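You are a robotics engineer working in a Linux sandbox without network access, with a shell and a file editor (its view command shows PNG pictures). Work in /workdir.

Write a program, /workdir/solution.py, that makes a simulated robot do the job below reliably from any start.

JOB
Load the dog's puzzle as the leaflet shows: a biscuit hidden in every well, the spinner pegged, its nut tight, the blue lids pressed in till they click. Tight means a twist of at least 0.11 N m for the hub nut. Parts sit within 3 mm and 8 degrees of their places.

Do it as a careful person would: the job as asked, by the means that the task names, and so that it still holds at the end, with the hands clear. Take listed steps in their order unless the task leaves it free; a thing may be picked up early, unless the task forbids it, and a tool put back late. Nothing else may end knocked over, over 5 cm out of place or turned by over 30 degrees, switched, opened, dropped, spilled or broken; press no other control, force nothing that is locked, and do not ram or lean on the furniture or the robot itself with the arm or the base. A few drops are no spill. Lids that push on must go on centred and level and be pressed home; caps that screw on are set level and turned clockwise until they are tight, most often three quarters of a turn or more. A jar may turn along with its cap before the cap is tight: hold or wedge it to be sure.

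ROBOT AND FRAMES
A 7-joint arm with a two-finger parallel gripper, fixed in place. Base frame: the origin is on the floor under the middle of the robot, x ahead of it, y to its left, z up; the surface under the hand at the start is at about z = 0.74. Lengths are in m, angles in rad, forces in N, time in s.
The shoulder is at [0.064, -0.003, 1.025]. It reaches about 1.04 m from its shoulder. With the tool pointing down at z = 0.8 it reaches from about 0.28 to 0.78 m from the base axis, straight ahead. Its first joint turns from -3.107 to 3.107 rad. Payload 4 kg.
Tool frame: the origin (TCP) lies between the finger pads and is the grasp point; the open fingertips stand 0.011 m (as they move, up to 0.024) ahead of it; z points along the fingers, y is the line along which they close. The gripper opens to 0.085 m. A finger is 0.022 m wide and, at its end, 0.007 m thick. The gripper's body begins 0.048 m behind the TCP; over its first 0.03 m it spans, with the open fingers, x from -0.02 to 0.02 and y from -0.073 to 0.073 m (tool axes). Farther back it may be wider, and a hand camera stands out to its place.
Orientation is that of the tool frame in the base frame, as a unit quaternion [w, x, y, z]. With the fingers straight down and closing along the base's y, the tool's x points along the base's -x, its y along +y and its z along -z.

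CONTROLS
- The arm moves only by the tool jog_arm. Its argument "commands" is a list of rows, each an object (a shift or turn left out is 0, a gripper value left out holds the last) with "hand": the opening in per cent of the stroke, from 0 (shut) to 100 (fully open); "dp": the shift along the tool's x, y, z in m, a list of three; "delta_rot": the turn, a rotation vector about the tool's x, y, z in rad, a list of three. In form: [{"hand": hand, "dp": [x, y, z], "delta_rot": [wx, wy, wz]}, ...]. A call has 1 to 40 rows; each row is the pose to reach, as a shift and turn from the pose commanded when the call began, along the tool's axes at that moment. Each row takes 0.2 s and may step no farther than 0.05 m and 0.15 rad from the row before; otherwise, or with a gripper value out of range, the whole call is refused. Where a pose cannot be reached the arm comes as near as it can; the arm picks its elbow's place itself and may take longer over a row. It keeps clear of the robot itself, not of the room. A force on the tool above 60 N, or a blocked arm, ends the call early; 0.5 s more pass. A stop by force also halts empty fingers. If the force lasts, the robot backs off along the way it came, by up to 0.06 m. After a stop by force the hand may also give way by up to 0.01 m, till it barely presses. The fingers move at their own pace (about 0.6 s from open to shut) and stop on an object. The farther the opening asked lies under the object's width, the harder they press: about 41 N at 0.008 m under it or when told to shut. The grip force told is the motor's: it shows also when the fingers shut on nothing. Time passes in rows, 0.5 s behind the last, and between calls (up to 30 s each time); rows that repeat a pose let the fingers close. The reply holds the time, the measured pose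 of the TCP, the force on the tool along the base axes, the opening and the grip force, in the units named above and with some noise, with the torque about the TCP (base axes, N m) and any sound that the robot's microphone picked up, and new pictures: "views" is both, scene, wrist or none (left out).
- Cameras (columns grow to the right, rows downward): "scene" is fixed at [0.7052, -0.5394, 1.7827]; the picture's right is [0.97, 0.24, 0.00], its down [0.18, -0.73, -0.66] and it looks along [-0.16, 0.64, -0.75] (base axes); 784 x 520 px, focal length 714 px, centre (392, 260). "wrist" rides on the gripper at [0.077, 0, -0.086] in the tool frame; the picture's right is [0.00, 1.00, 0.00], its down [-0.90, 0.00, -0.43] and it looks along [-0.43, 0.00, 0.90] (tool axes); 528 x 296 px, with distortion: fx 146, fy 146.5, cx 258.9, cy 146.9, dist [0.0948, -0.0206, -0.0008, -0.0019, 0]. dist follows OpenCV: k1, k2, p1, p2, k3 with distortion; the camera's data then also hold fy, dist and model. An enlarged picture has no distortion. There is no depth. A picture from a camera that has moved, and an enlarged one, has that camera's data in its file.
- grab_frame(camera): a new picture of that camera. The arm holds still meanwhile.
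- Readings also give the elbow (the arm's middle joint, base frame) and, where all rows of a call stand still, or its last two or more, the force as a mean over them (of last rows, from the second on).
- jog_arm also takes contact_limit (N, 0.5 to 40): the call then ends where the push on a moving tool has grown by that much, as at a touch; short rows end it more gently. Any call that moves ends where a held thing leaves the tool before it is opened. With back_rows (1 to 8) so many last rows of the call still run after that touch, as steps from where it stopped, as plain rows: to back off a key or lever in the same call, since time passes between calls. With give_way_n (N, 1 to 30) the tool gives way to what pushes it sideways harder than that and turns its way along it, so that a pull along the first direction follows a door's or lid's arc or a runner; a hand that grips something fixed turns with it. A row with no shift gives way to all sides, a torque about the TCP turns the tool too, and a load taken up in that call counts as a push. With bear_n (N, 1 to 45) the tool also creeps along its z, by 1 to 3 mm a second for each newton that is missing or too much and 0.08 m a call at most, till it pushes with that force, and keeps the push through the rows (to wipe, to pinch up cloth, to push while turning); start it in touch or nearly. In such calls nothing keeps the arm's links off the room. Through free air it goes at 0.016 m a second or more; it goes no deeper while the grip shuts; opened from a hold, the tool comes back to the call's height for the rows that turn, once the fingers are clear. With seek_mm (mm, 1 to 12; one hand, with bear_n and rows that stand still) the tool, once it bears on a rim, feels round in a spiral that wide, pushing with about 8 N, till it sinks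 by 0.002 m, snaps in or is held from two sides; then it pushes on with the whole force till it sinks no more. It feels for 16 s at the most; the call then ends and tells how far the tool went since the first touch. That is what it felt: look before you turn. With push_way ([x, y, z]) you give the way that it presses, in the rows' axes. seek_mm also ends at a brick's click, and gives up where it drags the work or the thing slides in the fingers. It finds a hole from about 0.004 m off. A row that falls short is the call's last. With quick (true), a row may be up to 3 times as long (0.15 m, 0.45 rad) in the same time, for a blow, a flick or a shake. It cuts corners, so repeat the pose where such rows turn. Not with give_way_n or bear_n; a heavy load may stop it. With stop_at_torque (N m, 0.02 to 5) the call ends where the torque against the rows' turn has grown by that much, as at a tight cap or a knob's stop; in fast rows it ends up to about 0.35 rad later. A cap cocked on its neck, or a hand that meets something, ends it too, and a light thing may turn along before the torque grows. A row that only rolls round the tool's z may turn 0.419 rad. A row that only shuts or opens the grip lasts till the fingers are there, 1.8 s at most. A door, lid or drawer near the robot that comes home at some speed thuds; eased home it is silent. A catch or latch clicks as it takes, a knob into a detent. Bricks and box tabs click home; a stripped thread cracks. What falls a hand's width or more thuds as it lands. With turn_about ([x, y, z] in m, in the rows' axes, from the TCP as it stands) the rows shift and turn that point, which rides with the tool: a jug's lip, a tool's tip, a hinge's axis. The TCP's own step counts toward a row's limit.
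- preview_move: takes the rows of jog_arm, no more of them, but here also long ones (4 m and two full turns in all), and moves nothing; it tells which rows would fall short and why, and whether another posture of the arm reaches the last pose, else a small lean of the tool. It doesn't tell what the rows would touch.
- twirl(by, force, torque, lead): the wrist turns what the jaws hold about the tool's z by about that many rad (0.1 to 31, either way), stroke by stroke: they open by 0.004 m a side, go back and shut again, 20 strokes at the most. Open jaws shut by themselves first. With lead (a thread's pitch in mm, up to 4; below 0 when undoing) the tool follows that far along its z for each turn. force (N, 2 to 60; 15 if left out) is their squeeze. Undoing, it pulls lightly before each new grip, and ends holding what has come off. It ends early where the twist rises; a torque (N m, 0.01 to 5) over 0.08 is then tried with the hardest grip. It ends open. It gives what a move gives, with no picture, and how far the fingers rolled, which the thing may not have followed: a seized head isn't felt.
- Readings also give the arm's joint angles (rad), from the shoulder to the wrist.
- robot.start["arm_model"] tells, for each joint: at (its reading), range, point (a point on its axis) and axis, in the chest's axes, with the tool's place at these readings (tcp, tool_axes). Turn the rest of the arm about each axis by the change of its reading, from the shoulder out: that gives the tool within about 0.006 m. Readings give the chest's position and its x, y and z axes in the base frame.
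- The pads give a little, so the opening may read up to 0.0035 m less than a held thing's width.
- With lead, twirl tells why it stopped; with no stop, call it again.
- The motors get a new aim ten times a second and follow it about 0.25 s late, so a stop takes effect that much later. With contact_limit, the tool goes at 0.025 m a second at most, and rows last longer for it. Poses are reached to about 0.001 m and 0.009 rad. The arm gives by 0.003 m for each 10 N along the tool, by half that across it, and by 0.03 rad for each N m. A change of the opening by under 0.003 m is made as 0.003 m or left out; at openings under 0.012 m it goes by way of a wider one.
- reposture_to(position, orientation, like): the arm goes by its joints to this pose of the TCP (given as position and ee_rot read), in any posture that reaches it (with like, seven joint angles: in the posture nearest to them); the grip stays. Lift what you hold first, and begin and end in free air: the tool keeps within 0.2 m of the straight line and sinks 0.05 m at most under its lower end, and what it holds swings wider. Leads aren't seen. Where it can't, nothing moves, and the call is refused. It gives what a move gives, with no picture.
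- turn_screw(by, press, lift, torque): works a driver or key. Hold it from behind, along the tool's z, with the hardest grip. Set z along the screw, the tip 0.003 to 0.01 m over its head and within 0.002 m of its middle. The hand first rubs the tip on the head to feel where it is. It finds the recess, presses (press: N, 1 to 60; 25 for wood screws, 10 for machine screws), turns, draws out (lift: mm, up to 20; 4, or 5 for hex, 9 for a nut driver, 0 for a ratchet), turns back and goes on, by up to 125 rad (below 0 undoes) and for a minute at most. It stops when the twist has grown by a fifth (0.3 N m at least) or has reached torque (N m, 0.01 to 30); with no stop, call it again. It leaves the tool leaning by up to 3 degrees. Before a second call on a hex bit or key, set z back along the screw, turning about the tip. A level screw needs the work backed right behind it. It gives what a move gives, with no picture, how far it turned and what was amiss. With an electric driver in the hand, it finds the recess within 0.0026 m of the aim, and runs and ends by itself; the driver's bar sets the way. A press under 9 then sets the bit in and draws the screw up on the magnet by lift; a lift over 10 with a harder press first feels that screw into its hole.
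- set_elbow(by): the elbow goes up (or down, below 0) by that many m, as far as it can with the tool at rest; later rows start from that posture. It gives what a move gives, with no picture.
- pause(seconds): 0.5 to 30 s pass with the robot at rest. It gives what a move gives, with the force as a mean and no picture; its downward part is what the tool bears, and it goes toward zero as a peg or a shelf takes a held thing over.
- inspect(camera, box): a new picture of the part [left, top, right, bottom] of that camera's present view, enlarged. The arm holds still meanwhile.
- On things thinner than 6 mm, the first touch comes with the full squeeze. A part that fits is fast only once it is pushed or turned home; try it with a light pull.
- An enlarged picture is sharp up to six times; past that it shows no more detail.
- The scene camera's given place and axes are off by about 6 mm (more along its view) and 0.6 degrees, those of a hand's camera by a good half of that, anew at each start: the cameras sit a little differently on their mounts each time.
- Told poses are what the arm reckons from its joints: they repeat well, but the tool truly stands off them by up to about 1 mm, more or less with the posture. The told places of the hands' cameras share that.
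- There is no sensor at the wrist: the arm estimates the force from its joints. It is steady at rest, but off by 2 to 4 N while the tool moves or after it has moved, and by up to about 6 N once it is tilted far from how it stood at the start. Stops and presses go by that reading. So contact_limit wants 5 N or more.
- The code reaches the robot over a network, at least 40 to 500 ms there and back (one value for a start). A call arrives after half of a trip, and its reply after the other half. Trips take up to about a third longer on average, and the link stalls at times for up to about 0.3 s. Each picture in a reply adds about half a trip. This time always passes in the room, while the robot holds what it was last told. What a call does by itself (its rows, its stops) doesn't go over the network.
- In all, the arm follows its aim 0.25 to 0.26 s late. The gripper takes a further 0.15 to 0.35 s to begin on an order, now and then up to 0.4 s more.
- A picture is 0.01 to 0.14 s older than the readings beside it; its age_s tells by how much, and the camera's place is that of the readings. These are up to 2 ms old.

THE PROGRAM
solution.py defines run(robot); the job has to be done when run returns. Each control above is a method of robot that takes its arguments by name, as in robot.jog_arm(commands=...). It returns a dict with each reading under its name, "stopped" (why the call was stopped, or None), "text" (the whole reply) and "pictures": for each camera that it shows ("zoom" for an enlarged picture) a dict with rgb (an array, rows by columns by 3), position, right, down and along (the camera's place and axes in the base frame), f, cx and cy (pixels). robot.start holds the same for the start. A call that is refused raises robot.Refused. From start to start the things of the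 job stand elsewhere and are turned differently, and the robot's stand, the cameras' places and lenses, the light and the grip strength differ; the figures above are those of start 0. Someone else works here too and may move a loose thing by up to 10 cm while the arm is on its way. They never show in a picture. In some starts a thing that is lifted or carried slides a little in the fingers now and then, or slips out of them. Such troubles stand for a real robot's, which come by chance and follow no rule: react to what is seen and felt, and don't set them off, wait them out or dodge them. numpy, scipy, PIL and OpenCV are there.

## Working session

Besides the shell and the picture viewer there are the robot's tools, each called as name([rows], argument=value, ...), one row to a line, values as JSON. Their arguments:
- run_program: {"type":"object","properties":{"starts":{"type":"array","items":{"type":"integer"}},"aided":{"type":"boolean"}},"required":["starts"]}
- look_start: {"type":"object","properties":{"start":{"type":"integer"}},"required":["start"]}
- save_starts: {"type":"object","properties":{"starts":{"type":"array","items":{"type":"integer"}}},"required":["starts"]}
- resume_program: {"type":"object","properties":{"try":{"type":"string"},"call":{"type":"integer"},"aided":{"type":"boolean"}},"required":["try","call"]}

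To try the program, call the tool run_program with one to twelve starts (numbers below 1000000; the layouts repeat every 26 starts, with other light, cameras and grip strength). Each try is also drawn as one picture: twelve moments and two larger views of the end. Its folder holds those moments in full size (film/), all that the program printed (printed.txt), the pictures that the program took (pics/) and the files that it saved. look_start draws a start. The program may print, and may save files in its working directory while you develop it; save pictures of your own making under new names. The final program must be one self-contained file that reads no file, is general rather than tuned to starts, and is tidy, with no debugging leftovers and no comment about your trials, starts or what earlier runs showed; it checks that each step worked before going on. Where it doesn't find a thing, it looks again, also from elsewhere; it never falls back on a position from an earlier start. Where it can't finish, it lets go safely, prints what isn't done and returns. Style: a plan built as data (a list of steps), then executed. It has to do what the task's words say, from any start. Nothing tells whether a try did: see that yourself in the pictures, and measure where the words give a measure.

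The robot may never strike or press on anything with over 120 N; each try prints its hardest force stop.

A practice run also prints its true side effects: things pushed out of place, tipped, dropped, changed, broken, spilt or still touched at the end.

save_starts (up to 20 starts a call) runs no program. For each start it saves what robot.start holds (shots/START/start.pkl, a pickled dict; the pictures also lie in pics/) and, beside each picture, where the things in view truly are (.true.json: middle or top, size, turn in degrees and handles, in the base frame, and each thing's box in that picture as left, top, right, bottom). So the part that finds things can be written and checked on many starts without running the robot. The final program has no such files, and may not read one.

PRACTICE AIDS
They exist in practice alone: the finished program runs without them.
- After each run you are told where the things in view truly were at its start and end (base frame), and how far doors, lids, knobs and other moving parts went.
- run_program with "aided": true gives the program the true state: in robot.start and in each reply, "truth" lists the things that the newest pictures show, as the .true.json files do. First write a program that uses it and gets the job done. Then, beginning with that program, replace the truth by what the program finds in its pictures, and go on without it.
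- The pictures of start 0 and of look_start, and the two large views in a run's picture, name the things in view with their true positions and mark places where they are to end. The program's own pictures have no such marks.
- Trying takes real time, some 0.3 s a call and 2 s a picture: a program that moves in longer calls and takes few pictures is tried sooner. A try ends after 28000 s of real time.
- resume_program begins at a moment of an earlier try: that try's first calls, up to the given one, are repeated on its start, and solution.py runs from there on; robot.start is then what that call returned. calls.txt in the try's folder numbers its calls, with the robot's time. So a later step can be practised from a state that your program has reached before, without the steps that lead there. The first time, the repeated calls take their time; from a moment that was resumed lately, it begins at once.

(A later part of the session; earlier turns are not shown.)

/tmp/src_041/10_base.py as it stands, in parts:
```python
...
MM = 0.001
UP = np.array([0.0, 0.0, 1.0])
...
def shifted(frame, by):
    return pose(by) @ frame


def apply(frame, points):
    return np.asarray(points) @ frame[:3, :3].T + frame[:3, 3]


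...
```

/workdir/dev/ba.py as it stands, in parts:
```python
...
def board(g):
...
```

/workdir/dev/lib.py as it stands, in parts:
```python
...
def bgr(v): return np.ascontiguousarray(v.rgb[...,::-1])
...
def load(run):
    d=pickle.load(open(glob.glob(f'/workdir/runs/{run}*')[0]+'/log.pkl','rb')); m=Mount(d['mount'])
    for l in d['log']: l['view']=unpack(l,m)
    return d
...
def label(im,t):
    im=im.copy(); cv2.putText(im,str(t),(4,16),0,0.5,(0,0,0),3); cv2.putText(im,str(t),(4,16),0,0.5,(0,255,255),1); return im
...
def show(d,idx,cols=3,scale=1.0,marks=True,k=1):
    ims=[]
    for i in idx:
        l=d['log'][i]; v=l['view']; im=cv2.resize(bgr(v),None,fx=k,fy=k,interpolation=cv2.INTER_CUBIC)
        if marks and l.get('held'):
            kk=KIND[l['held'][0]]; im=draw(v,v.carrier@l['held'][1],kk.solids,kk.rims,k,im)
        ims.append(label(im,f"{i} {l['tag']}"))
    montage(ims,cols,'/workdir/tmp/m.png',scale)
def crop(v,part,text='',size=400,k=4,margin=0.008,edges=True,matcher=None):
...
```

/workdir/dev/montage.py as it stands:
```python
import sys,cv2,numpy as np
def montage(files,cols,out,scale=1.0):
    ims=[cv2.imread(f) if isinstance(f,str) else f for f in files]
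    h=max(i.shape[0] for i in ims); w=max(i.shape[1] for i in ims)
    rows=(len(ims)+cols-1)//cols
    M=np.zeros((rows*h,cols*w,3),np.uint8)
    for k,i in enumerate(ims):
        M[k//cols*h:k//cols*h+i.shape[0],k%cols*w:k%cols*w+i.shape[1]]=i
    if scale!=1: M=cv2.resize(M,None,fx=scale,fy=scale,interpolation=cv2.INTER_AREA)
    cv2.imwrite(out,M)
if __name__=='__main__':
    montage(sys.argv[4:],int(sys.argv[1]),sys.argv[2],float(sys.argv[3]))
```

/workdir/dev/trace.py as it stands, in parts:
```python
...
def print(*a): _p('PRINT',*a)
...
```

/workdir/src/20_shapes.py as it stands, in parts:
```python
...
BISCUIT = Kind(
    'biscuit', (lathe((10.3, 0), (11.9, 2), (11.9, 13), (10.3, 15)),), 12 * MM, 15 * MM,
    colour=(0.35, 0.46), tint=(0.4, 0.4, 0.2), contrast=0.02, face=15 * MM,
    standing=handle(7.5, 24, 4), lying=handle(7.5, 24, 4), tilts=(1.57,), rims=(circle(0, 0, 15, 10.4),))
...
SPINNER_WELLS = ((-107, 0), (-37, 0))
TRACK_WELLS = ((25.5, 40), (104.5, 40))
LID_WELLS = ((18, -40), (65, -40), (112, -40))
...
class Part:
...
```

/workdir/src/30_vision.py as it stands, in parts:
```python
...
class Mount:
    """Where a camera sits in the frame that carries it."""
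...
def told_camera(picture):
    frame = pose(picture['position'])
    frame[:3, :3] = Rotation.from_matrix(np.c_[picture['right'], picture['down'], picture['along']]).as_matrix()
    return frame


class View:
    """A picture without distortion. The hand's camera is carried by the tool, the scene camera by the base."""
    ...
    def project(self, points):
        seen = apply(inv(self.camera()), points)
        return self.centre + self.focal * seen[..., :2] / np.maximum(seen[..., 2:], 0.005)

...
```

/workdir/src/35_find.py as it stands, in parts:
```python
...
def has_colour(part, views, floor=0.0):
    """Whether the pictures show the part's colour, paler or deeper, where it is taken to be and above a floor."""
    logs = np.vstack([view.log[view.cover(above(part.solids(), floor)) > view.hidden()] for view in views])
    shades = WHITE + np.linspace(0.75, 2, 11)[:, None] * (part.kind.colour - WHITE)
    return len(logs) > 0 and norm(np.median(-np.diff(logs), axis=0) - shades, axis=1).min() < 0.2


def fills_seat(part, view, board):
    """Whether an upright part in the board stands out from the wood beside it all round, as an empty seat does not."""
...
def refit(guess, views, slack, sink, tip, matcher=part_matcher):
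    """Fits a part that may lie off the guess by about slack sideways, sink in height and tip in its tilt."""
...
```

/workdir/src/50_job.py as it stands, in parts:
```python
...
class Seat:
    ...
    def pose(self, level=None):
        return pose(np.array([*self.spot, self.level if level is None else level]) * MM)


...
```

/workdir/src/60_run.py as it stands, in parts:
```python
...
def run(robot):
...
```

run_program(starts=[140,141,142,143,144,145,146,147,148,149,150,151])

```text
start 140: the program ran to its end; ended at 1072 s after 556 calls; force stops 0; side effects: none; picture: runs/042_start140/film.png
truly, at the start (base frame, m): dog puzzle board middle [0.504, 0.271, 0.774], turned -43.0 degrees; dog biscuit middle [0.361, 0.391, 0.752], turned -139.0 degrees; dog biscuit middle [0.24, 0.51, 0.747], turned -161.0 degrees; dog biscuit middle [0.251, 0.279, 0.747], turned 31.0 degrees; dog biscuit middle [0.483, 0.511, 0.747], turned -56.0 degrees; dog biscuit middle [0.37, 0.583, 0.747], turned -46.0 degrees; dog biscuit middle [0.401, 0.459, 0.753], turned -39.0 degrees; dog biscuit middle [0.149, 0.395, 0.747], turned -163.0 degrees; spinner lid middle [0.783, 0.164, 0.752], turned -7.0 degrees; lock peg middle [0.581, -0.042, 0.761], turned -6.0 degrees; square slider middle [0.41, 0.162, 0.755], turned -126.0 degrees; square slider middle [0.677, -0.033, 0.755], turned -141.0 degrees; hub nut middle [0.468, 0.056, 0.748], turned -140.0 degrees; pop lid middle [0.634, 0.133, 0.755], turned 26.0 degrees; pop lid middle [0.342, 0.205, 0.755], turned -56.0 degrees; pop lid middle [0.595, 0.056, 0.755], turned -87.0 degrees
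truly, at the end (base frame, m): dog puzzle board middle [0.505, 0.271, 0.774], turned -43.0 degrees; spinner lid middle [0.453, 0.32, 0.787], turned -43.0 degrees; lock peg middle [0.426, 0.292, 0.779], turned 42.0 degrees; square slider middle [0.551, 0.283, 0.782], turned -133.0 degrees; square slider middle [0.608, 0.229, 0.782], turned -133.0 degrees; hub nut middle [0.452, 0.32, 0.808], turned -107.0 degrees; pop lid middle [0.559, 0.165, 0.782], turned 23.0 degrees; pop lid middle [0.491, 0.229, 0.782], turned -69.0 degrees; pop lid middle [0.525, 0.197, 0.782], turned -95.0 degrees; serving slate middle [0.304, 0.445, 0.743], turned -45.0 degrees
cover track well 2 with a slider: the slider is not where it was seen
put a biscuit into lid well 3: no biscuit is to be seen
put a biscuit into lid well 3: the biscuit is not where it was seen
The puzzle is loaded.

start 141: the program ran to its end; ended at 996 s after 515 calls; force stops 0; side effects: none; picture: runs/042_start141/film.png
truly, at the start (base frame, m): dog puzzle board middle [0.254, -0.597, 0.774], turned -131.0 degrees; dog biscuit middle [0.307, -0.227, 0.747], turned -80.0 degrees; dog biscuit middle [0.311, -0.373, 0.747], turned -114.0 degrees; dog biscuit middle [0.43, -0.218, 0.747], turned -59.0 degrees; dog biscuit middle [0.232, -0.382, 0.747], turned 64.0 degrees; dog biscuit middle [0.527, -0.361, 0.752], turned -83.0 degrees; dog biscuit middle [0.162, -0.357, 0.747], turned -170.0 degrees; dog biscuit middle [0.279, -0.295, 0.751], turned 68.0 degrees; spinner lid middle [0.102, -0.788, 0.752], turned -154.0 degrees; lock peg middle [0.019, -0.575, 0.761], turned -72.0 degrees; square slider middle [-0.021, -0.615, 0.755], turned 148.0 degrees; square slider middle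 [0.041, -0.501, 0.755], turned 11.0 degrees; hub nut middle [0.179, -0.483, 0.748], turned -31.0 degrees; pop lid middle [0.121, -0.41, 0.755], turned 16.0 degrees; pop lid middle [-0.044, -0.68, 0.755], turned 46.0 degrees; pop lid middle [0.104, -0.557, 0.755], turned 80.0 degrees
truly, at the end (base frame, m): dog puzzle board middle [0.254, -0.597, 0.774], turned -131.0 degrees; spinner lid middle [0.301, -0.543, 0.787], turned -132.0 degrees; lock peg middle [0.273, -0.518, 0.779], turned -43.0 degrees; square slider middle [0.267, -0.643, 0.782], turned 138.0 degrees; square slider middle [0.215, -0.702, 0.782], turned 49.0 degrees; hub nut middle [0.301, -0.543, 0.808], turned -20.0 degrees; pop lid middle [0.181, -0.62, 0.782], turned 16.0 degrees; pop lid middle [0.212, -0.585, 0.782], turned 69.0 degrees; pop lid middle [0.15, -0.655, 0.782], turned 88.0 degrees; serving slate middle [0.41, -0.339, 0.743], turned -135.0 degrees; leaflet middle [0.518, -0.675, 0.873], turned -131.0 degrees
The puzzle is loaded.

start 142: the program ran to its end; ended at 1192 s after 486 calls; force stops 0; side effects: none; picture: runs/042_start142/film.png
truly, at the start (base frame, m): dog puzzle board middle [0.552, 0.481, 0.774], turned -45.0 degrees; dog biscuit middle [0.341, 0.393, 0.747], turned 45.0 degrees; dog biscuit middle [0.312, 0.73, 0.747], turned 180.0 degrees; dog biscuit middle [0.37, 0.438, 0.747], turned -57.0 degrees; dog biscuit middle [0.401, 0.585, 0.751], turned -24.0 degrees; dog biscuit middle [0.157, 0.581, 0.747], turned -92.0 degrees; dog biscuit middle [0.301, 0.453, 0.747], turned -127.0 degrees; dog biscuit middle [0.388, 0.489, 0.747], turned -72.0 degrees; spinner lid middle [0.702, 0.235, 0.752], turned 74.0 degrees; lock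 peg middle [0.502, 0.255, 0.761], turned 104.0 degrees; square slider middle [0.661, 0.095, 0.755], turned 85.0 degrees; square slider middle [0.487, 0.352, 0.755], turned -22.0 degrees; hub nut middle [0.542, 0.295, 0.748], turned 83.0 degrees; pop lid middle [0.214, 0.507, 0.755], turned -91.0 degrees; pop lid middle [0.759, 0.435, 0.755], turned 39.0 degrees; pop lid middle [0.4, 0.363, 0.755], turned 66.0 degrees
truly, at the end (base frame, m): dog puzzle board middle [0.552, 0.481, 0.774], turned -45.0 degrees; spinner lid middle [0.501, 0.532, 0.787], turned -45.0 degrees; lock peg middle [0.475, 0.505, 0.779], turned 120.0 degrees; square slider middle [0.598, 0.491, 0.782], turned 135.0 degrees; square slider middle [0.652, 0.436, 0.782], turned -45.0 degrees; hub nut middle [0.501, 0.532, 0.808], turned 116.0 degrees; pop lid middle [0.537, 0.44, 0.782], turned -117.0 degrees; pop lid middle [0.57, 0.407, 0.782], turned 65.0 degrees; pop lid middle [0.603, 0.373, 0.782], turned 21.0 degrees; garden room light switch middle [0.245, 0.717, 1.206], turned to 25.0 degrees (shut -25.0, open 25.0); serving slate middle [0.34, 0.622, 0.743], turned -45.0 degrees
truly, parts that move: garden room light switch turns from -25 (shut) to 25 (open) degrees: 25 at the start, 25 to 25 on the way, 25 at the end
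screw the nut on tight: the nut did not get between the fingers
The puzzle is loaded.

start 143: the program ran to its end; ended at 900 s after 488 calls; force stops 0; side effects: none; picture: runs/042_start143/film.png
truly, at the start (base frame, m): dog puzzle board middle [0.539, 0.289, 0.774], turned -45.0 degrees; dog biscuit middle [0.462, 0.479, 0.753], turned 25.0 degrees; dog biscuit middle [0.522, 0.125, 0.747], turned -144.0 degrees; dog biscuit middle [0.352, 0.348, 0.751], turned 133.0 degrees; dog biscuit middle [0.313, 0.213, 0.747], turned 124.0 degrees; dog biscuit middle [0.296, 0.456, 0.753], turned 60.0 degrees; dog biscuit middle [0.328, 0.614, 0.747], turned -124.0 degrees; dog biscuit middle [0.382, 0.494, 0.753], turned 131.0 degrees; spinner lid middle [0.762, 0.174, 0.752], turned -29.0 degrees; lock peg middle [0.438, 0.093, 0.761], turned 147.0 degrees; square slider middle [0.723, 0.045, 0.755], turned -142.0 degrees; square slider middle [0.647, -0.056, 0.755], turned -145.0 degrees; hub nut middle [0.676, 0.094, 0.748], turned -75.0 degrees; pop lid middle [0.346, 0.265, 0.755], turned -82.0 degrees; pop lid middle [0.231, 0.303, 0.755], turned 99.0 degrees; pop lid middle [0.47, 0.159, 0.755], turned -51.0 degrees
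truly, at the end (base frame, m): dog puzzle board middle [0.539, 0.289, 0.774], turned -45.0 degrees; spinner lid middle [0.488, 0.341, 0.787], turned -45.0 degrees; lock peg middle [0.462, 0.314, 0.779], turned 161.0 degrees; square slider middle [0.642, 0.243, 0.782], turned -135.0 degrees; square slider middle [0.585, 0.3, 0.782], turned -136.0 degrees; hub nut middle [0.489, 0.34, 0.808], turned -34.0 degrees; pop lid middle [0.556, 0.215, 0.782], turned -118.0 degrees; pop lid middle [0.523, 0.248, 0.782], turned 65.0 degrees; pop lid middle [0.589, 0.181, 0.782], turned -68.0 degrees; serving slate middle [0.341, 0.438, 0.743], turned -44.0 degrees
The puzzle is loaded.

start 144: the program ran to its end; ended at 1339 s after 621 calls; force stops 0; side effects: none; picture: runs/042_start144/film.png
truly, at the start (base frame, m): dog puzzle board middle [0.595, 0.348, 0.774], turned -45.0 degrees; dog biscuit middle [0.193, 0.504, 0.747], turned 88.0 degrees; dog biscuit middle [0.422, 0.542, 0.753], turned -163.0 degrees; dog biscuit middle [0.262, 0.537, 0.747], turned 111.0 degrees; dog biscuit middle [0.452, 0.642, 0.747], turned 20.0 degrees; dog biscuit middle [0.411, 0.163, 0.747], turned 117.0 degrees; dog biscuit middle [0.477, 0.498, 0.747], turned -113.0 degrees; dog biscuit middle [0.197, 0.412, 0.747], turned 116.0 degrees; spinner lid middle [0.756, 0.167, 0.752], turned -31.0 degrees; lock peg middle [0.694, 0.061, 0.761], turned 12.0 degrees; square slider middle [0.605, -0.023, 0.755], turned 62.0 degrees; square slider middle [0.74, 0.026, 0.755], turned 93.0 degrees; hub nut middle [0.556, 0.182, 0.748], turned -102.0 degrees; pop lid middle [0.623, 0.106, 0.755], turned -110.0 degrees; pop lid middle [0.28, 0.335, 0.755], turned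 104.0 degrees; pop lid middle [0.665, 0.006, 0.755], turned -31.0 degrees
truly, at the end (base frame, m): dog puzzle board middle [0.596, 0.348, 0.774], turned -45.0 degrees; spinner lid middle [0.545, 0.4, 0.787], turned -45.0 degrees; lock peg middle [0.518, 0.373, 0.779], turned 45.0 degrees; square slider middle [0.697, 0.303, 0.782], turned 134.0 degrees; square slider middle [0.642, 0.359, 0.782], turned 134.0 degrees; hub nut middle [0.545, 0.4, 0.808], turned -82.0 degrees; pop lid middle [0.613, 0.274, 0.782], turned -116.0 degrees; pop lid middle [0.646, 0.24, 0.782], turned -132.0 degrees; pop lid middle [0.58, 0.307, 0.782], turned 4.0 degrees; serving slate middle [0.36, 0.513, 0.743], turned -36.0 degrees; leaflet middle [0.769, 0.52, 0.873], turned -45.0 degrees
put the spinner on its stud: the spinner is not where it was seen
press blue lid 3 in: the blue lid has slipped out of the fingers
The puzzle is loaded.

start 145: the program ran to its end; ended at 881 s after 436 calls; force stops 0; side effects: none; picture: runs/042_start145/film.png
truly, at the start (base frame, m): dog puzzle board middle [0.496, 0.377, 0.774], turned -46.0 degrees; dog biscuit middle [0.3, 0.435, 0.747], turned 131.0 degrees; dog biscuit middle [0.285, 0.562, 0.753], turned -32.0 degrees; dog biscuit middle [0.211, 0.307, 0.747], turned -122.0 degrees; dog biscuit middle [0.28, 0.227, 0.747], turned 148.0 degrees; dog biscuit middle [0.093, 0.536, 0.747], turned 158.0 degrees; dog biscuit middle [0.357, 0.625, 0.747], turned 147.0 degrees; dog biscuit middle [0.123, 0.418, 0.747], turned -116.0 degrees; spinner lid middle [0.704, 0.196, 0.752], turned -123.0 degrees; lock peg middle [0.577, 0.174, 0.761], turned -96.0 degrees; square slider middle [0.533, 0.115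, 0.755], turned -58.0 degrees; square slider middle [0.301, 0.305, 0.755], turned 144.0 degrees; hub nut middle [0.402, 0.284, 0.748], turned -106.0 degrees; pop lid middle [0.435, 0.082, 0.755], turned 15.0 degrees; pop lid middle [0.474, 0.205, 0.755], turned 65.0 degrees; pop lid middle [0.62, 0.059, 0.755], turned 33.0 degrees
truly, at the end (base frame, m): dog puzzle board middle [0.497, 0.377, 0.774], turned -47.0 degrees; spinner lid middle [0.447, 0.429, 0.787], turned -47.0 degrees; lock peg middle [0.42, 0.403, 0.779], turned -72.0 degrees; square slider middle [0.598, 0.328, 0.782], turned -46.0 degrees; square slider middle [0.544, 0.386, 0.782], turned 134.0 degrees; hub nut middle [0.447, 0.429, 0.808], turned -94.0 degrees; pop lid middle [0.48, 0.336, 0.782], turned 49.0 degrees; pop lid middle [0.545, 0.268, 0.782], turned 40.0 degrees; pop lid middle [0.512, 0.302, 0.782], turned 25.0 degrees; serving slate middle [0.24, 0.512, 0.743], turned -43.0 degrees; leaflet middle [0.596, 0.59, 0.873], turned -41.0 degrees
The puzzle is loaded.

start 146: the program ran to its end; ended at 1248 s after 677 calls; force stops 0; side effects: none; picture: runs/042_start146/film.png
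truly, at the start (base frame, m): dog puzzle board middle [0.534, 0.32, 0.774], turned 131.0 degrees; dog biscuit middle [0.491, 0.179, 0.747], turned 145.0 degrees; dog biscuit middle [0.34, 0.348, 0.747], turned -23.0 degrees; dog biscuit middle [0.429, 0.242, 0.747], turned -103.0 degrees; dog biscuit middle [0.22, 0.497, 0.747], turned -4.0 degrees; dog biscuit middle [0.183, 0.352, 0.747], turned -77.0 degrees; dog biscuit middle [0.142, 0.385, 0.747], turned -32.0 degrees; dog biscuit middle [0.373, 0.527, 0.753], turned 145.0 degrees; spinner lid middle [0.74, 0.146, 0.752], turned -22.0 degrees; lock peg middle [0.308, 0.289, 0.761], turned -39.0 degrees; square slider middle [0.656, 0.03, 0.755], turned 167.0 degrees; square slider middle [0.613, -0.079, 0.755], turned -71.0 degrees; hub nut middle [0.607, 0.106, 0.748], turned 33.0 degrees; pop lid middle [0.35, 0.244, 0.755], turned 45.0 degrees; pop lid middle [0.32, 0.188, 0.755], turned 73.0 degrees; pop lid middle [0.521, 0.102, 0.755], turned -87.0 degrees
truly, at the end (base frame, m): dog puzzle board middle [0.534, 0.32, 0.774], turned 131.0 degrees; spinner lid middle [0.581, 0.266, 0.787], turned 132.0 degrees; lock peg middle [0.609, 0.291, 0.779], turned -58.0 degrees; square slider middle [0.488, 0.313, 0.782], turned -139.0 degrees; square slider middle [0.435, 0.373, 0.782], turned -49.0 degrees; hub nut middle [0.581, 0.266, 0.808], turned 50.0 degrees; pop lid middle [0.552, 0.36, 0.782], turned 50.0 degrees; pop lid middle [0.521, 0.395, 0.782], turned 84.0 degrees; pop lid middle [0.49, 0.431, 0.782], turned -57.0 degrees; serving slate middle [0.304, 0.445, 0.743], turned -45.0 degrees; leaflet middle [0.708, 0.481, 0.873], turned -39.0 degrees
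put a biscuit into spinner well 1: the biscuit is not where it was seen
put a biscuit into lid well 1: the biscuit is not in its seat
put a biscuit into lid well 1: a biscuit stood on edge in the well
put a biscuit into lid well 3: the biscuit is not where it was seen
The puzzle is loaded.

start 147: the program ran to its end; ended at 991 s after 508 calls; force stops 0; side effects: none; picture: runs/042_start147/film.png
truly, at the start (base frame, m): dog puzzle board middle [0.516, 0.375, 0.774], turned -45.0 degrees; dog biscuit middle [0.399, 0.17, 0.747], turned -6.0 degrees; dog biscuit middle [0.264, 0.608, 0.753], turned 116.0 degrees; dog biscuit middle [0.308, 0.636, 0.753], turned 9.0 degrees; dog biscuit middle [0.306, 0.277, 0.747], turned 57.0 degrees; dog biscuit middle [0.313, 0.504, 0.753], turned 129.0 degrees; dog biscuit middle [0.376, 0.51, 0.747], turned 61.0 degrees; dog biscuit middle [0.459, 0.574, 0.747], turned -8.0 degrees; spinner lid middle [0.738, 0.241, 0.752], turned 144.0 degrees; lock peg middle [0.488, 0.218, 0.761], turned 79.0 degrees; square slider middle [0.533, 0.185, 0.755], turned 140.0 degrees; square slider middle [0.632, 0.067, 0.755], turned -6.0 degrees; hub nut middle [0.552, 0.123, 0.748], turned 115.0 degrees; pop lid middle [0.384, 0.286, 0.755], turned 123.0 degrees; pop lid middle [0.319, 0.361, 0.755], turned 18.0 degrees; pop lid middle [0.657, 0.135, 0.755], turned 139.0 degrees
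truly, at the end (base frame, m): dog puzzle board middle [0.516, 0.375, 0.774], turned -45.0 degrees; spinner lid middle [0.465, 0.426, 0.787], turned -44.0 degrees; lock peg middle [0.438, 0.399, 0.779], turned 94.0 degrees; square slider middle [0.562, 0.386, 0.782], turned 135.0 degrees; square slider middle [0.618, 0.33, 0.782], turned 45.0 degrees; hub nut middle [0.465, 0.426, 0.808], turned -165.0 degrees; pop lid middle [0.534, 0.301, 0.782], turned 86.0 degrees; pop lid middle [0.567, 0.267, 0.782], turned -28.0 degrees; pop lid middle [0.501, 0.334, 0.782], turned 167.0 degrees; serving slate middle [0.259, 0.535, 0.743], turned -47.0 degrees; leaflet middle [0.701, 0.562, 0.873], turned -51.0 degrees
The puzzle is loaded.

start 148: the program ran to its end; ended at 924 s after 497 calls; force stops 0; side effects: none; picture: runs/042_start148/film.png
truly, at the start (base frame, m): dog puzzle board middle [0.557, 0.357, 0.774], turned 145.0 degrees; dog biscuit middle [0.307, 0.365, 0.753], turned -128.0 degrees; dog biscuit middle [0.375, 0.452, 0.753], turned 165.0 degrees; dog biscuit middle [0.311, 0.504, 0.753], turned 159.0 degrees; dog biscuit middle [0.361, 0.231, 0.747], turned -127.0 degrees; dog biscuit middle [0.409, 0.25, 0.747], turned 38.0 degrees; dog biscuit middle [0.278, 0.33, 0.747], turned 72.0 degrees; spinner lid middle [0.699, 0.156, 0.752], turned 147.0 degrees; lock peg middle [0.621, 0.095, 0.761], turned -56.0 degrees; square slider middle [0.728, 0.007, 0.755], turned -43.0 degrees; square slider middle [0.577, 0.049, 0.755], turned -88.0 degrees; hub nut middle [0.674, -0.038, 0.748], turned -128.0 degrees; pop lid middle [0.346, 0.295, 0.755], turned 32.0 degrees; pop lid middle [0.451, 0.208, 0.755], turned 73.0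 degrees; pop lid middle [0.557, 0.145, 0.755], turned -85.0 degrees; green jar lid middle [0.742, -0.078, 0.754], turned 45.0 degrees
truly, at the end (base frame, m): dog puzzle board middle [0.558, 0.357, 0.774], turned 145.0 degrees; spinner lid middle [0.617, 0.316, 0.787], turned 145.0 degrees; lock peg middle [0.638, 0.347, 0.779], turned -26.0 degrees; square slider middle [0.449, 0.385, 0.782], turned -35.0 degrees; square slider middle [0.514, 0.339, 0.782], turned -35.0 degrees; hub nut middle [0.616, 0.316, 0.808], turned -92.0 degrees; pop lid middle [0.566, 0.4, 0.782], turned 18.0 degrees; pop lid middle [0.527, 0.427, 0.782], turned 99.0 degrees; pop lid middle [0.489, 0.454, 0.782], turned -50.0 degrees; serving slate middle [0.34, 0.481, 0.743], turned -45.0 degrees; leaflet middle [0.732, 0.51, 0.873], turned -49.0 degrees
The puzzle is loaded.

start 149: the program ran to its end; ended at 1230 s after 547 calls; force stops 0; side effects: none; picture: runs/042_start149/film.png
truly, at the start (base frame, m): dog puzzle board middle [0.621, 0.38, 0.774], turned -49.0 degrees; dog biscuit middle [0.407, 0.26, 0.747], turned -51.0 degrees; dog biscuit middle [0.488, 0.275, 0.747], turned 63.0 degrees; dog biscuit middle [0.52, 0.543, 0.747], turned 91.0 degrees; dog biscuit middle [0.46, 0.708, 0.747], turned -76.0 degrees; dog biscuit middle [0.314, 0.561, 0.753], turned 80.0 degrees; dog biscuit middle [0.376, 0.406, 0.747], turned -146.0 degrees; dog biscuit middle [0.402, 0.465, 0.751], turned 118.0 degrees; spinner lid middle [0.874, 0.256, 0.752], turned 50.0 degrees; lock peg middle [0.825, 0.157, 0.761], turned -47.0 degrees; square slider middle [0.513, 0.169, 0.755], turned 6.0 degrees; square slider middle [0.686, 0.013, 0.755],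 turned -113.0 degrees; hub nut middle [0.669, 0.093, 0.748], turned -47.0 degrees; pop lid middle [0.241, 0.425, 0.755], turned -44.0 degrees; pop lid middle [0.581, 0.207, 0.755], turned -48.0 degrees; pop lid middle [0.407, 0.346, 0.755], turned 125.0 degrees
truly, at the end (base frame, m): dog puzzle board middle [0.622, 0.38, 0.774], turned -49.0 degrees; spinner lid middle [0.574, 0.435, 0.787], turned -49.0 degrees; lock peg middle [0.546, 0.41, 0.779], turned -15.0 degrees; square slider middle [0.72, 0.328, 0.782], turned 42.0 degrees; square slider middle [0.668, 0.387, 0.782], turned -49.0 degrees; hub nut middle [0.574, 0.434, 0.808], turned -12.0 degrees; pop lid middle [0.665, 0.269, 0.782], turned -109.0 degrees; pop lid middle [0.603, 0.34, 0.782], turned -37.0 degrees; pop lid middle [0.634, 0.304, 0.782], turned 85.0 degrees; serving slate middle [0.36, 0.523, 0.743], turned -45.0 degrees
put a biscuit into lid well 3: the biscuit was dragged away from where it could not be gripped
The puzzle is loaded.

start 150: the program ran to its end; ended at 990 s after 500 calls; force stops 0; side effects: none; picture: runs/042_start150/film.png
truly, at the start (base frame, m): dog puzzle board middle [0.658, -0.137, 0.774], turned -88.0 degrees; dog biscuit middle [0.741, 0.101, 0.747], turned -22.0 degrees; dog biscuit middle [0.686, 0.119, 0.753], turned -85.0 degrees; dog biscuit middle [0.51, 0.19, 0.747], turned -28.0 degrees; dog biscuit middle [0.462, -0.062, 0.747], turned 168.0 degrees; dog biscuit middle [0.484, 0.003, 0.747], turned 102.0 degrees; dog biscuit middle [0.42, 0.042, 0.747], turned -60.0 degrees; dog biscuit middle [0.765, 0.043, 0.747], turned 118.0 degrees; spinner lid middle [0.685, -0.444, 0.752], turned -62.0 degrees;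 lock peg middle [0.433, -0.4, 0.761], turned -138.0 degrees; square slider middle [0.537, -0.323, 0.755], turned -85.0 degrees; square slider middle [0.44, -0.497, 0.755], turned 159.0 degrees; hub nut middle [0.557, -0.493, 0.748], turned 66.0 degrees; pop lid middle [0.41, -0.272, 0.755], turned 68.0 degrees; pop lid middle [0.468, -0.187, 0.755], turned 41.0 degrees; pop lid middle [0.512, -0.416, 0.755], turned 168.0 degrees
truly, at the end (base frame, m): dog puzzle board middle [0.658, -0.137, 0.774], turned -88.0 degrees; spinner lid middle [0.655, -0.065, 0.787], turned -88.0 degrees; lock peg middle [0.618, -0.066, 0.779], turned -95.0 degrees; square slider middle [0.699, -0.161, 0.782], turned -88.0 degrees; square slider middle [0.701, -0.239, 0.782], turned -178.0 degrees; hub nut middle [0.655, -0.065, 0.808], turned 125.0 degrees; pop lid middle [0.618, -0.156, 0.782], turned 89.0 degrees; pop lid middle [0.62, -0.203, 0.782], turned 34.0 degrees; pop lid middle [0.622, -0.25, 0.782], turned 170.0 degrees; serving slate middle [0.58, 0.1, 0.743], turned -90.0 degrees; leaflet middle [0.905, -0.191, 0.873], turned -92.0 degrees
The puzzle is loaded.

start 151: the program ran to its end; ended at 1065 s after 531 calls; force stops 0; side effects: none; picture: runs/042_start151/film.png
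truly, at the start (base frame, m): dog puzzle board middle [0.634, -0.081, 0.774], turned -94.0 degrees; dog biscuit middle [0.811, 0.208, 0.747], turned -4.0 degrees; dog biscuit middle [0.5, 0.122, 0.753], turned -153.0 degrees; dog biscuit middle [0.462, 0.18, 0.753], turned 138.0 degrees; dog biscuit middle [0.398, -0.163, 0.747], turned -153.0 degrees; dog biscuit middle [0.507, -0.043, 0.747], turned -23.0 degrees; dog biscuit middle [0.483, 0.238, 0.747], turned -9.0 degrees; dog biscuit middle [0.652, 0.222, 0.753], turned 55.0 degrees; spinner lid middle [0.567, -0.333, 0.752], turned 71.0 degrees; lock peg middle [0.552, -0.454, 0.761], turned 46.0 degrees; square slider middle [0.457, -0.217, 0.755], turned 58.0 degrees; square slider middle [0.684, -0.397, 0.755], turned -58.0 degrees; hub nut middle [0.454, -0.385, 0.748], turned 77.0 degrees; pop lid middle [0.485, -0.123, 0.755], turned -174.0 degrees; pop lid middle [0.68, -0.308, 0.755], turned -107.0 degrees; pop lid middle [0.407, 0.085, 0.755], turned -28.0 degrees
truly, at the end (base frame, m): dog puzzle board middle [0.634, -0.081, 0.774], turned -93.0 degrees; spinner lid middle [0.638, -0.009, 0.787], turned -93.0 degrees; lock peg middle [0.601, -0.007, 0.779], turned 96.0 degrees; square slider middle [0.668, -0.188, 0.782], turned 87.0 degrees; square slider middle [0.673, -0.108, 0.782], turned -3.0 degrees; hub nut middle [0.638, -0.009, 0.808], turned 118.0 degrees; pop lid middle [0.588, -0.191, 0.782], turned 163.0 degrees; pop lid middle [0.59, -0.144, 0.782], turned -120.0 degrees; pop lid middle [0.593, -0.097, 0.782], turned -52.0 degrees; garden room light switch middle [0.58, 0.284, 1.206], turned to 25.0 degrees (shut -25.0, open 25.0); serving slate middle [0.574, 0.16, 0.743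], turned -80.0 degrees
truly, parts that move: garden room light switch turns from -25 (shut) to 25 (open) degrees: 25 at the start, 25 to 25 on the way, 25 at the end
The puzzle is loaded.
```

```bash
cd /workdir && md5sum solution.py /tmp/solution_042.py && ls runs/042_start140 && ls runs/042_start140/film | head -20 && ls runs/042_start140/pics | wc -l && head -c 1500 runs/042_start140/calls.txt && echo && cat runs/042_start140/printed.txt | cut -c1-400
```

```text
fdc908887e26becf29b7cbfbc4ad8b47  solution.py
fdc908887e26becf29b7cbfbc4ad8b47  /tmp/solution_042.py
calls.txt
film
film.png
pics
printed.txt
solution.py
00_0s.png
01_34s.png
02_70s.png
03_107s.png
04_138s.png
05_194s.png
06_246s.png
07_478s.png
08_596s.png
09_820s.png
10_960s.png
11_1072s.png
324
1 0.1 s grab_frame
2 3.4 s jog_arm
3 4.9 s reposture_to
4 6.8 s reposture_to
5 7.9 s pause
6 8.0 s inspect
7 12.4 s reposture_to
8 13.5 s pause
9 13.6 s inspect
10 18.5 s reposture_to
11 19.6 s pause
12 19.7 s inspect
13 22.2 s reposture_to
14 23.4 s pause
15 23.5 s inspect
16 28.3 s reposture_to
17 29.5 s pause
18 29.6 s inspect
19 33.9 s reposture_to
20 35.0 s pause
21 35.1 s inspect
22 47.5 s reposture_to
23 48.7 s pause
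24 48.8 s inspect
25 49.0 s inspect
26 51.3 s reposture_to
27 52.4 s pause
28 52.5 s inspect
29 52.7 s inspect
30 55.8 s reposture_to
31 56.9 s pause
32 57.0 s inspect
33 57.2 s inspect
34 63.2 s reposture_to
35 64.3 s pause
36 64.4 s inspect
37 64.6 s inspect
38 64.8 s inspect
39 64.9 s inspect
40 69.6 s reposture_to
41 70.8 s pause
42 70.9 s inspect
43 71.0 s inspect
44 71.2 s inspect
45 71.4 s inspect
46 74.2 s reposture_to
47 75.3 s pause
48 75.4 s inspect
49 75.6 s inspect
50 75.7 s inspect
51 75.9 s inspect
52 83.6 s jog_arm
53 88.9 s reposture_to
54 90.0 s pause
55 90.1 s inspect
56 94.3 s jog_arm
57 94.4 s inspect
58 96.4 s jog_arm
59 98.8 s jog_arm
60 100.6 s jog_arm
61 100.7 s inspect
62 104.0 s jog_arm
63 107.0 s reposture_to
64 108.1 s pause
65 108.2 s inspect
66 108.4 s inspect
67 111.9 s jog_arm
68 114.3 s jog_arm
69 116.0 s jog_arm
70 118.4 s jog_arm
71 118.5 s inspect
72 121.0 s jog_arm
73 123.2 s reposture_to
74 124.3 s pause
75 124.4 s inspect
76 128.8 s jog_arm
77 128.9 s inspect
78 130.6 s jog_arm
79 133.0 s jog_arm
80 134.8 s jog_arm
8
cover track well 2 with a slider: the slider is not where it was seen
put a biscuit into lid well 3: no biscuit is to be seen
put a biscuit into lid well 3: the biscuit is not where it was seen
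The puzzle is loaded.
```

View /workdir/runs/042_start146/film.png

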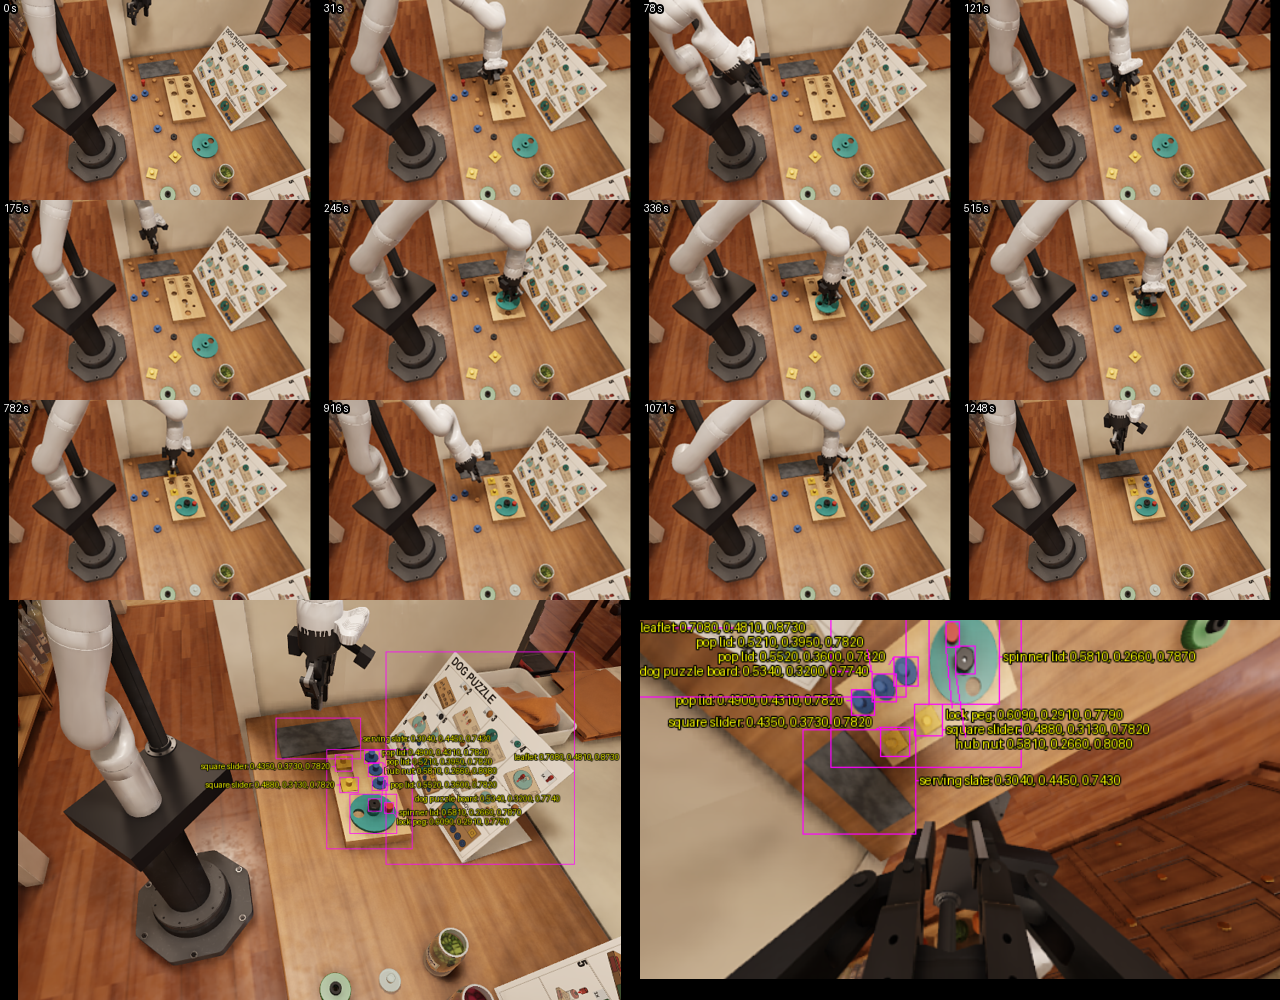

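```bash
cd /workdir && cat > tmp/ends042.py <<'EOF'
import numpy as np
# board(x,y,deg), spinner(x,y,deg), peg, sliders(x,y,deg)x2, nut, lids x3
E={
140:((.505,.271,-43),(.453,.32,-43),(.426,.292),[(.551,.283,-133),(.608,.229,-133)],(.452,.32),[(.559,.165),(.491,.229),(.525,.197)]),
141:((.254,-.597,-131),(.301,-.543,-132),(.273,-.518),[(.267,-.643,138),(.215,-.702,49)],(.301,-.543),[(.181,-.62),(.212,-.585),(.15,-.655)]),
142:((.552,.481,-45),(.501,.532,-45),(.475,.505),[(.598,.491,135),(.652,.436,-45)],(.501,.532),[(.537,.44),(.57,.407),(.603,.373)]),
143:((.539,.289,-45),(.488,.341,-45),(.462,.314),[(.642,.243,-135),(.585,.3,-136)],(.489,.34),[(.556,.215),(.523,.248),(.589,.181)]),
144:((.596,.348,-45),(.545,.4,-45),(.518,.373),[(.697,.303,134),(.642,.359,134)],(.545,.4),[(.613,.274),(.646,.24),(.58,.307)]),
145:((.497,.377,-47),(.447,.429,-47),(.42,.403),[(.598,.328,-46),(.544,.386,134)],(.447,.429),[(.48,.336),(.545,.268),(.512,.302)]),
146:((.534,.32,131),(.581,.266,132),(.609,.291),[(.488,.313,-139),(.435,.373,-49)],(.581,.266),[(.552,.36),(.521,.395),(.49,.431)]),
147:((.516,.375,-45),(.465,.426,-44),(.438,.399),[(.562,.386,135),(.618,.33,45)],(.465,.426),[(.534,.301),(.567,.267),(.501,.334)]),
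148:((.558,.357,145),(.617,.316,145),(.638,.347),[(.449,.385,-35),(.514,.339,-35)],(.616,.316),[(.566,.4),(.527,.427),(.489,.454)]),
149:((.622,.38,-49),(.574,.435,-49),(.546,.41),[(.72,.328,42),(.668,.387,-49)],(.574,.434),[(.665,.269),(.603,.34),(.634,.304)]),
150:((.658,-.137,-88),(.655,-.065,-88),(.618,-.066),[(.699,-.161,-88),(.701,-.239,-178)],(.655,-.065),[(.618,-.156),(.62,-.203),(.622,-.25)]),
151:((.634,-.081,-93),(.638,-.009,-93),(.601,-.007),[(.668,-.188,87),(.673,-.108,-3)],(.638,-.009),[(.588,-.191),(.59,-.144),(.593,-.097)]),
}
if __name__=='__main__':
  for s,(b,sp,pg,sl,nut,lids) in E.items():
    a=np.radians(b[2]); R=np.array([[np.cos(a),np.sin(a)],[-np.sin(a),np.cos(a)]])
    loc=lambda p:R@(np.array(p[:2])-b[:2])*1000
    off=lambda p,spots:min(np.linalg.norm(loc(p)-q) for q in spots)
    d=[off(sp,[(-72,0)]),off(pg,[(-72,-38)]),off(nut,[(-72,0)])]+[off(p,[(25.5,40),(104.5,40)]) for p in sl]+[off(p,[(18,-40),(65,-40),(112,-40)]) for p in lids]
    t=[(sp[2]-b[2]+180)%360-180]+[(p[2]-b[2]+45)%90-45 for p in sl]
    print(s,'mm',np.round(d,1),'max',round(max(d),1),'deg',t)
EOF
python tmp/ends042.py; ls runs/042_start140/pics | head -8; cat runs/042_start140/pics/$(ls runs/042_start140/pics | grep json | sed -n 30p); grep -c twirl runs/042_*/calls.txt
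```

```text
140 mm [0.7 0.5 0.4 0.2 0.7 0.7 0.5 0.5] max 0.7 deg [0, 0, 0]
141 mm [0.4 0.5 0.4 0.7 0.6 0.3 0.7 0.4] max 0.7 deg [-1, -1, 0]
142 mm [0.1 0.8 0.1 0.4 2.3 0.6 0.4 0.5] max 2.3 deg [0, 0, 0]
143 mm [1.1 1.2 0.9 0.9 0.8 0.7 0.4 1. ] max 1.2 deg [0, 0, -1]
144 mm [1.1 1.  1.1 1.3 0.8 0.7 1.  0.4] max 1.3 deg [0, -1, -1]
145 mm [1.1 0.7 1.1 0.5 0.5 0.6 0.9 0.2] max 1.1 deg [0, 1, 1]
146 mm [0.4 1.  0.4 0.9 0.5 0.4 0.6 0.7] max 1.0 deg [1, 0, 0]
147 mm [0.1 0.2 0.1 0.8 0.6 0.4 0.5 0.6] max 0.8 deg [1, 0, 0]
148 mm [0.3 0.8 1.  0.9 0.2 0.2 0.7 0.2] max 1.0 deg [0, 0, 0]
149 mm [1.  0.6 0.8 1.  0.9 0.4 0.6 0.8] max 1.0 deg [0, 1, 0]
150 mm [0.5 0.6 0.5 0.2 1.2 0.8 0.5 0.3] max 1.2 deg [0, 0, 0]
151 mm [0.3 1.2 0.3 0.7 0.7 0.3 0.7 0.2] max 1.2 deg [0, 0, 0]
000_scene.json
000_scene.png
000_wrist.json
000_wrist.png
001_scene.json
001_scene.png
007_zoom.json
007_zoom.png
{"position": [0.4499, 0.5183, 0.8601], "right": [0.7655, -0.6435, -0.0011], "down": [-0.5797, -0.6904, 0.4327], "along": [-0.2792, -0.3305, -0.9015], "f": 592.1, "cx": 255.2, "cy": 64.2, "age_s": 0.02}runs/042_start140/calls.txt:3
runs/042_start141/calls.txt:3
runs/042_start142/calls.txt:3
runs/042_start143/calls.txt:3
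runs/042_start144/calls.txt:3
runs/042_start145/calls.txt:3
runs/042_start146/calls.txt:3
runs/042_start147/calls.txt:3
runs/042_start148/calls.txt:3
runs/042_start149/calls.txt:3
runs/042_start150/calls.txt:3
runs/042_start151/calls.txt:3
```

```bash
cd /workdir/dev && cat > chk_plain.py <<'EOF'
exec(open('lib.py').read())
def pics(run):
    out=[]
    for p in sorted(glob.glob(f'/workdir/runs/{run}/pics/*_zoom.json'),key=lambda p:int(os.path.basename(p).split('_')[0])):
        j=json.load(open(p)); out.append((int(os.path.basename(p).split('_')[0]),p[:-5]+'.png',j))
    return out
def view_of(entry):
    n,p,j=entry
    return View(dict(rgb=cv2.imread(p)[...,::-1],**j),Mount(told_camera(j)))
def centre_miss(j,point):
    s=apply(inv(told_camera(j)),point); u=np.array([j['cx'],j['cy']])+j['f']*s[:2]/s[2]
    return norm(u-(264,148))/j['f']*s[2], j['f']/s[2]
def cut(entry,point,half=0.03,size=130,text=''):
    v=view_of(entry); c=v.project(point); h=int(v.scale(point)*half)
    return label(cv2.resize(cv2.getRectSubPix(bgr(v),(2*h,2*h),(float(c[0]),float(c[1]))),(size,size),interpolation=cv2.INTER_AREA),text)
def wells(run,b):
    board=pose((b[0],b[1],0.7737),(0,0,np.radians(b[2]))); P=pics(run); ims=[]
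    for well,level in [(w,-16) for w in SPINNER_WELLS]+[(w,-24) for w in TRACK_WELLS+LID_WELLS]:
        top=apply(board,np.array([*well,level+15])*MM); mid=top-7.5*MM*UP; cands=[]
        for e in P:
            miss,scale=centre_miss(e[2],mid)
            if miss<0.012 and scale>2000:
                v=view_of(e); part=refit(Part(BISCUIT,shifted(board@pose(np.array([*well,level])*MM),0*UP)),[v],4*MM,2*MM,0.02,top_matcher)
                if part.share>0.6 and has_colour(part,[v]) and fills_seat(part,v,board): cands.append(e)
        ims.append(cut(cands[-1],top,text=f'{run[-3:]} #{cands[-1][0]}') if cands else label(np.zeros((130,130,3),np.uint8),run[-3:]+' none'))
    return ims
if __name__=='__main__':
    tag=sys.argv[1]; exec(open(f'/workdir/tmp/ends{tag}.py').read().split("if __name__")[0])
    ims=[]
    for s in E: ims+=wells(f'{tag}_start{s}',E[s][0])
    montage(ims,14,'/workdir/tmp/m.png',1.0)
EOF
time python chk_plain.py 042
```

```text
real	0m7.359s
user	0m5.135s
sys	0m0.473s
```

View /workdir/tmp/m.png

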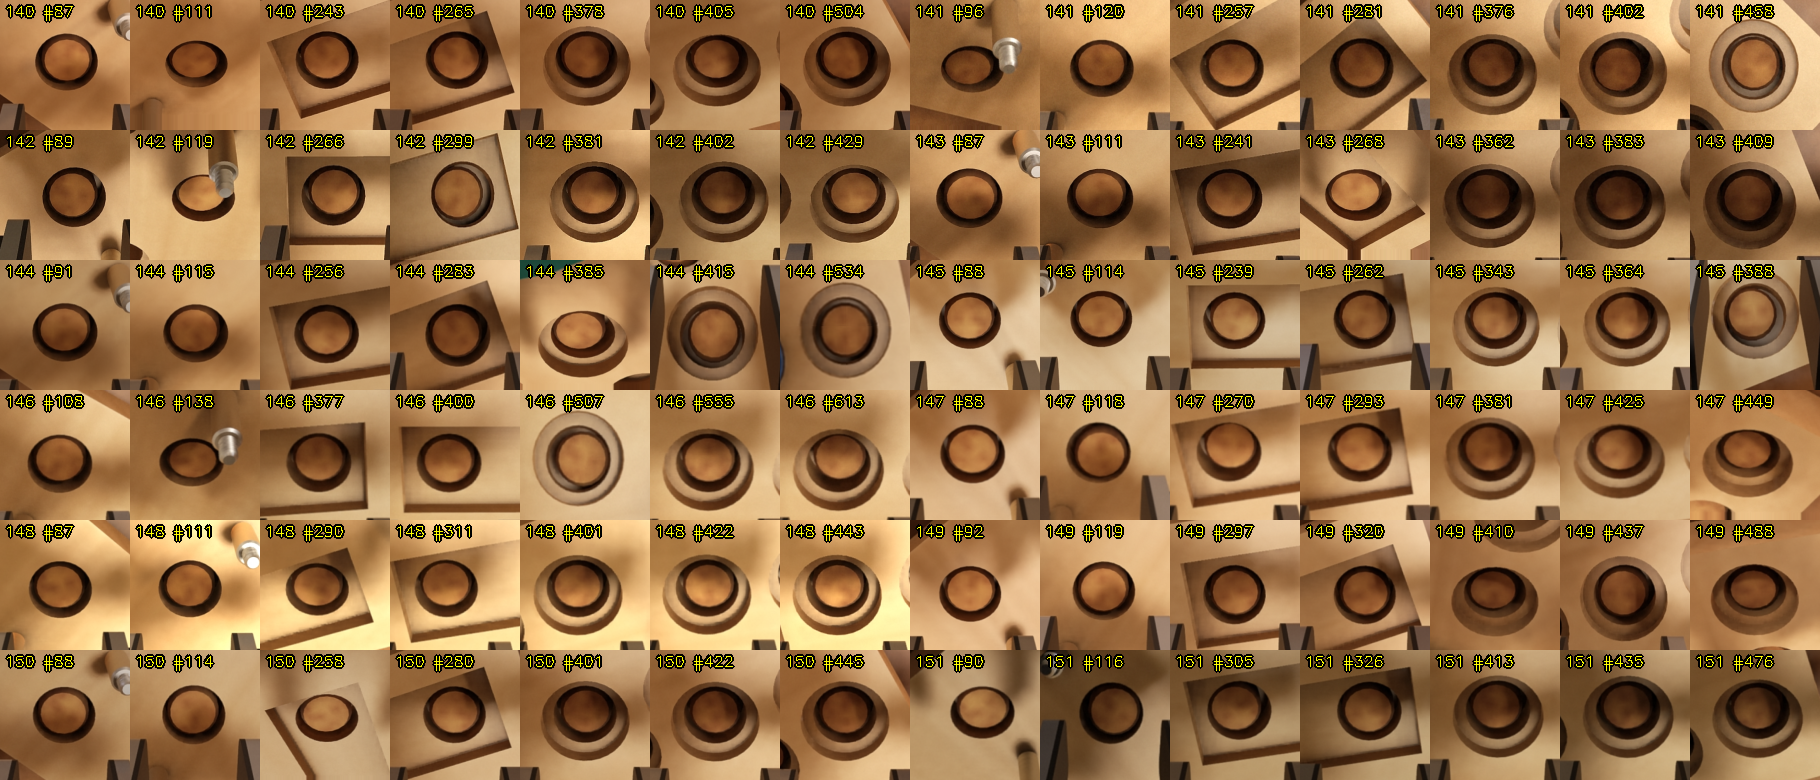

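```bash
cd /workdir/dev && cat > tmp_show.py <<'EOF'
exec(open('chk_plain.py').read().split("if __name__")[0])
run,lo,hi=sys.argv[1],int(sys.argv[2]),int(sys.argv[3]); cols=int(sys.argv[4]) if len(sys.argv)>4 else 5
ims=[label(cv2.imread(p),f'#{n}') for n,p,j in pics(run) if lo<=n<=hi]
print(len(ims)); montage(ims,cols,'/workdir/tmp/m.png',0.62)
EOF
python tmp_show.py 042_start142 325 366; sed -n 325,366p ../runs/042_start142/calls.txt | tr '\n' ';'
```

```text
9
325 879.9 s reposture_to;326 881.4 s pause;327 881.9 s inspect;328 882.7 s inspect;329 886.7 s jog_arm;330 889.5 s jog_arm;331 891.5 s jog_arm;332 894.1 s jog_arm;333 894.5 s inspect;334 897.3 s jog_arm;335 900.1 s reposture_to;336 901.6 s pause;337 902.1 s inspect;338 906.8 s jog_arm;339 907.3 s inspect;340 909.8 s jog_arm;341 912.6 s jog_arm;342 914.6 s jog_arm;343 915.0 s inspect;344 918.9 s jog_arm;345 921.9 s reposture_to;346 923.4 s pause;347 923.9 s inspect;348 924.7 s inspect;349 928.7 s jog_arm;350 931.5 s jog_arm;351 933.9 s jog_arm;352 936.7 s jog_arm;353 937.2 s inspect;354 939.9 s jog_arm;355 944.4 s reposture_to;356 945.8 s pause;357 946.3 s inspect;358 950.9 s reposture_to;359 952.4 s pause;360 952.9 s inspect;361 959.9 s reposture_to;362 961.5 s pause;363 965.3 s jog_arm;364 965.9 s inspect;365 968.4 s jog_arm;366 971.2 s jog_arm;
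```

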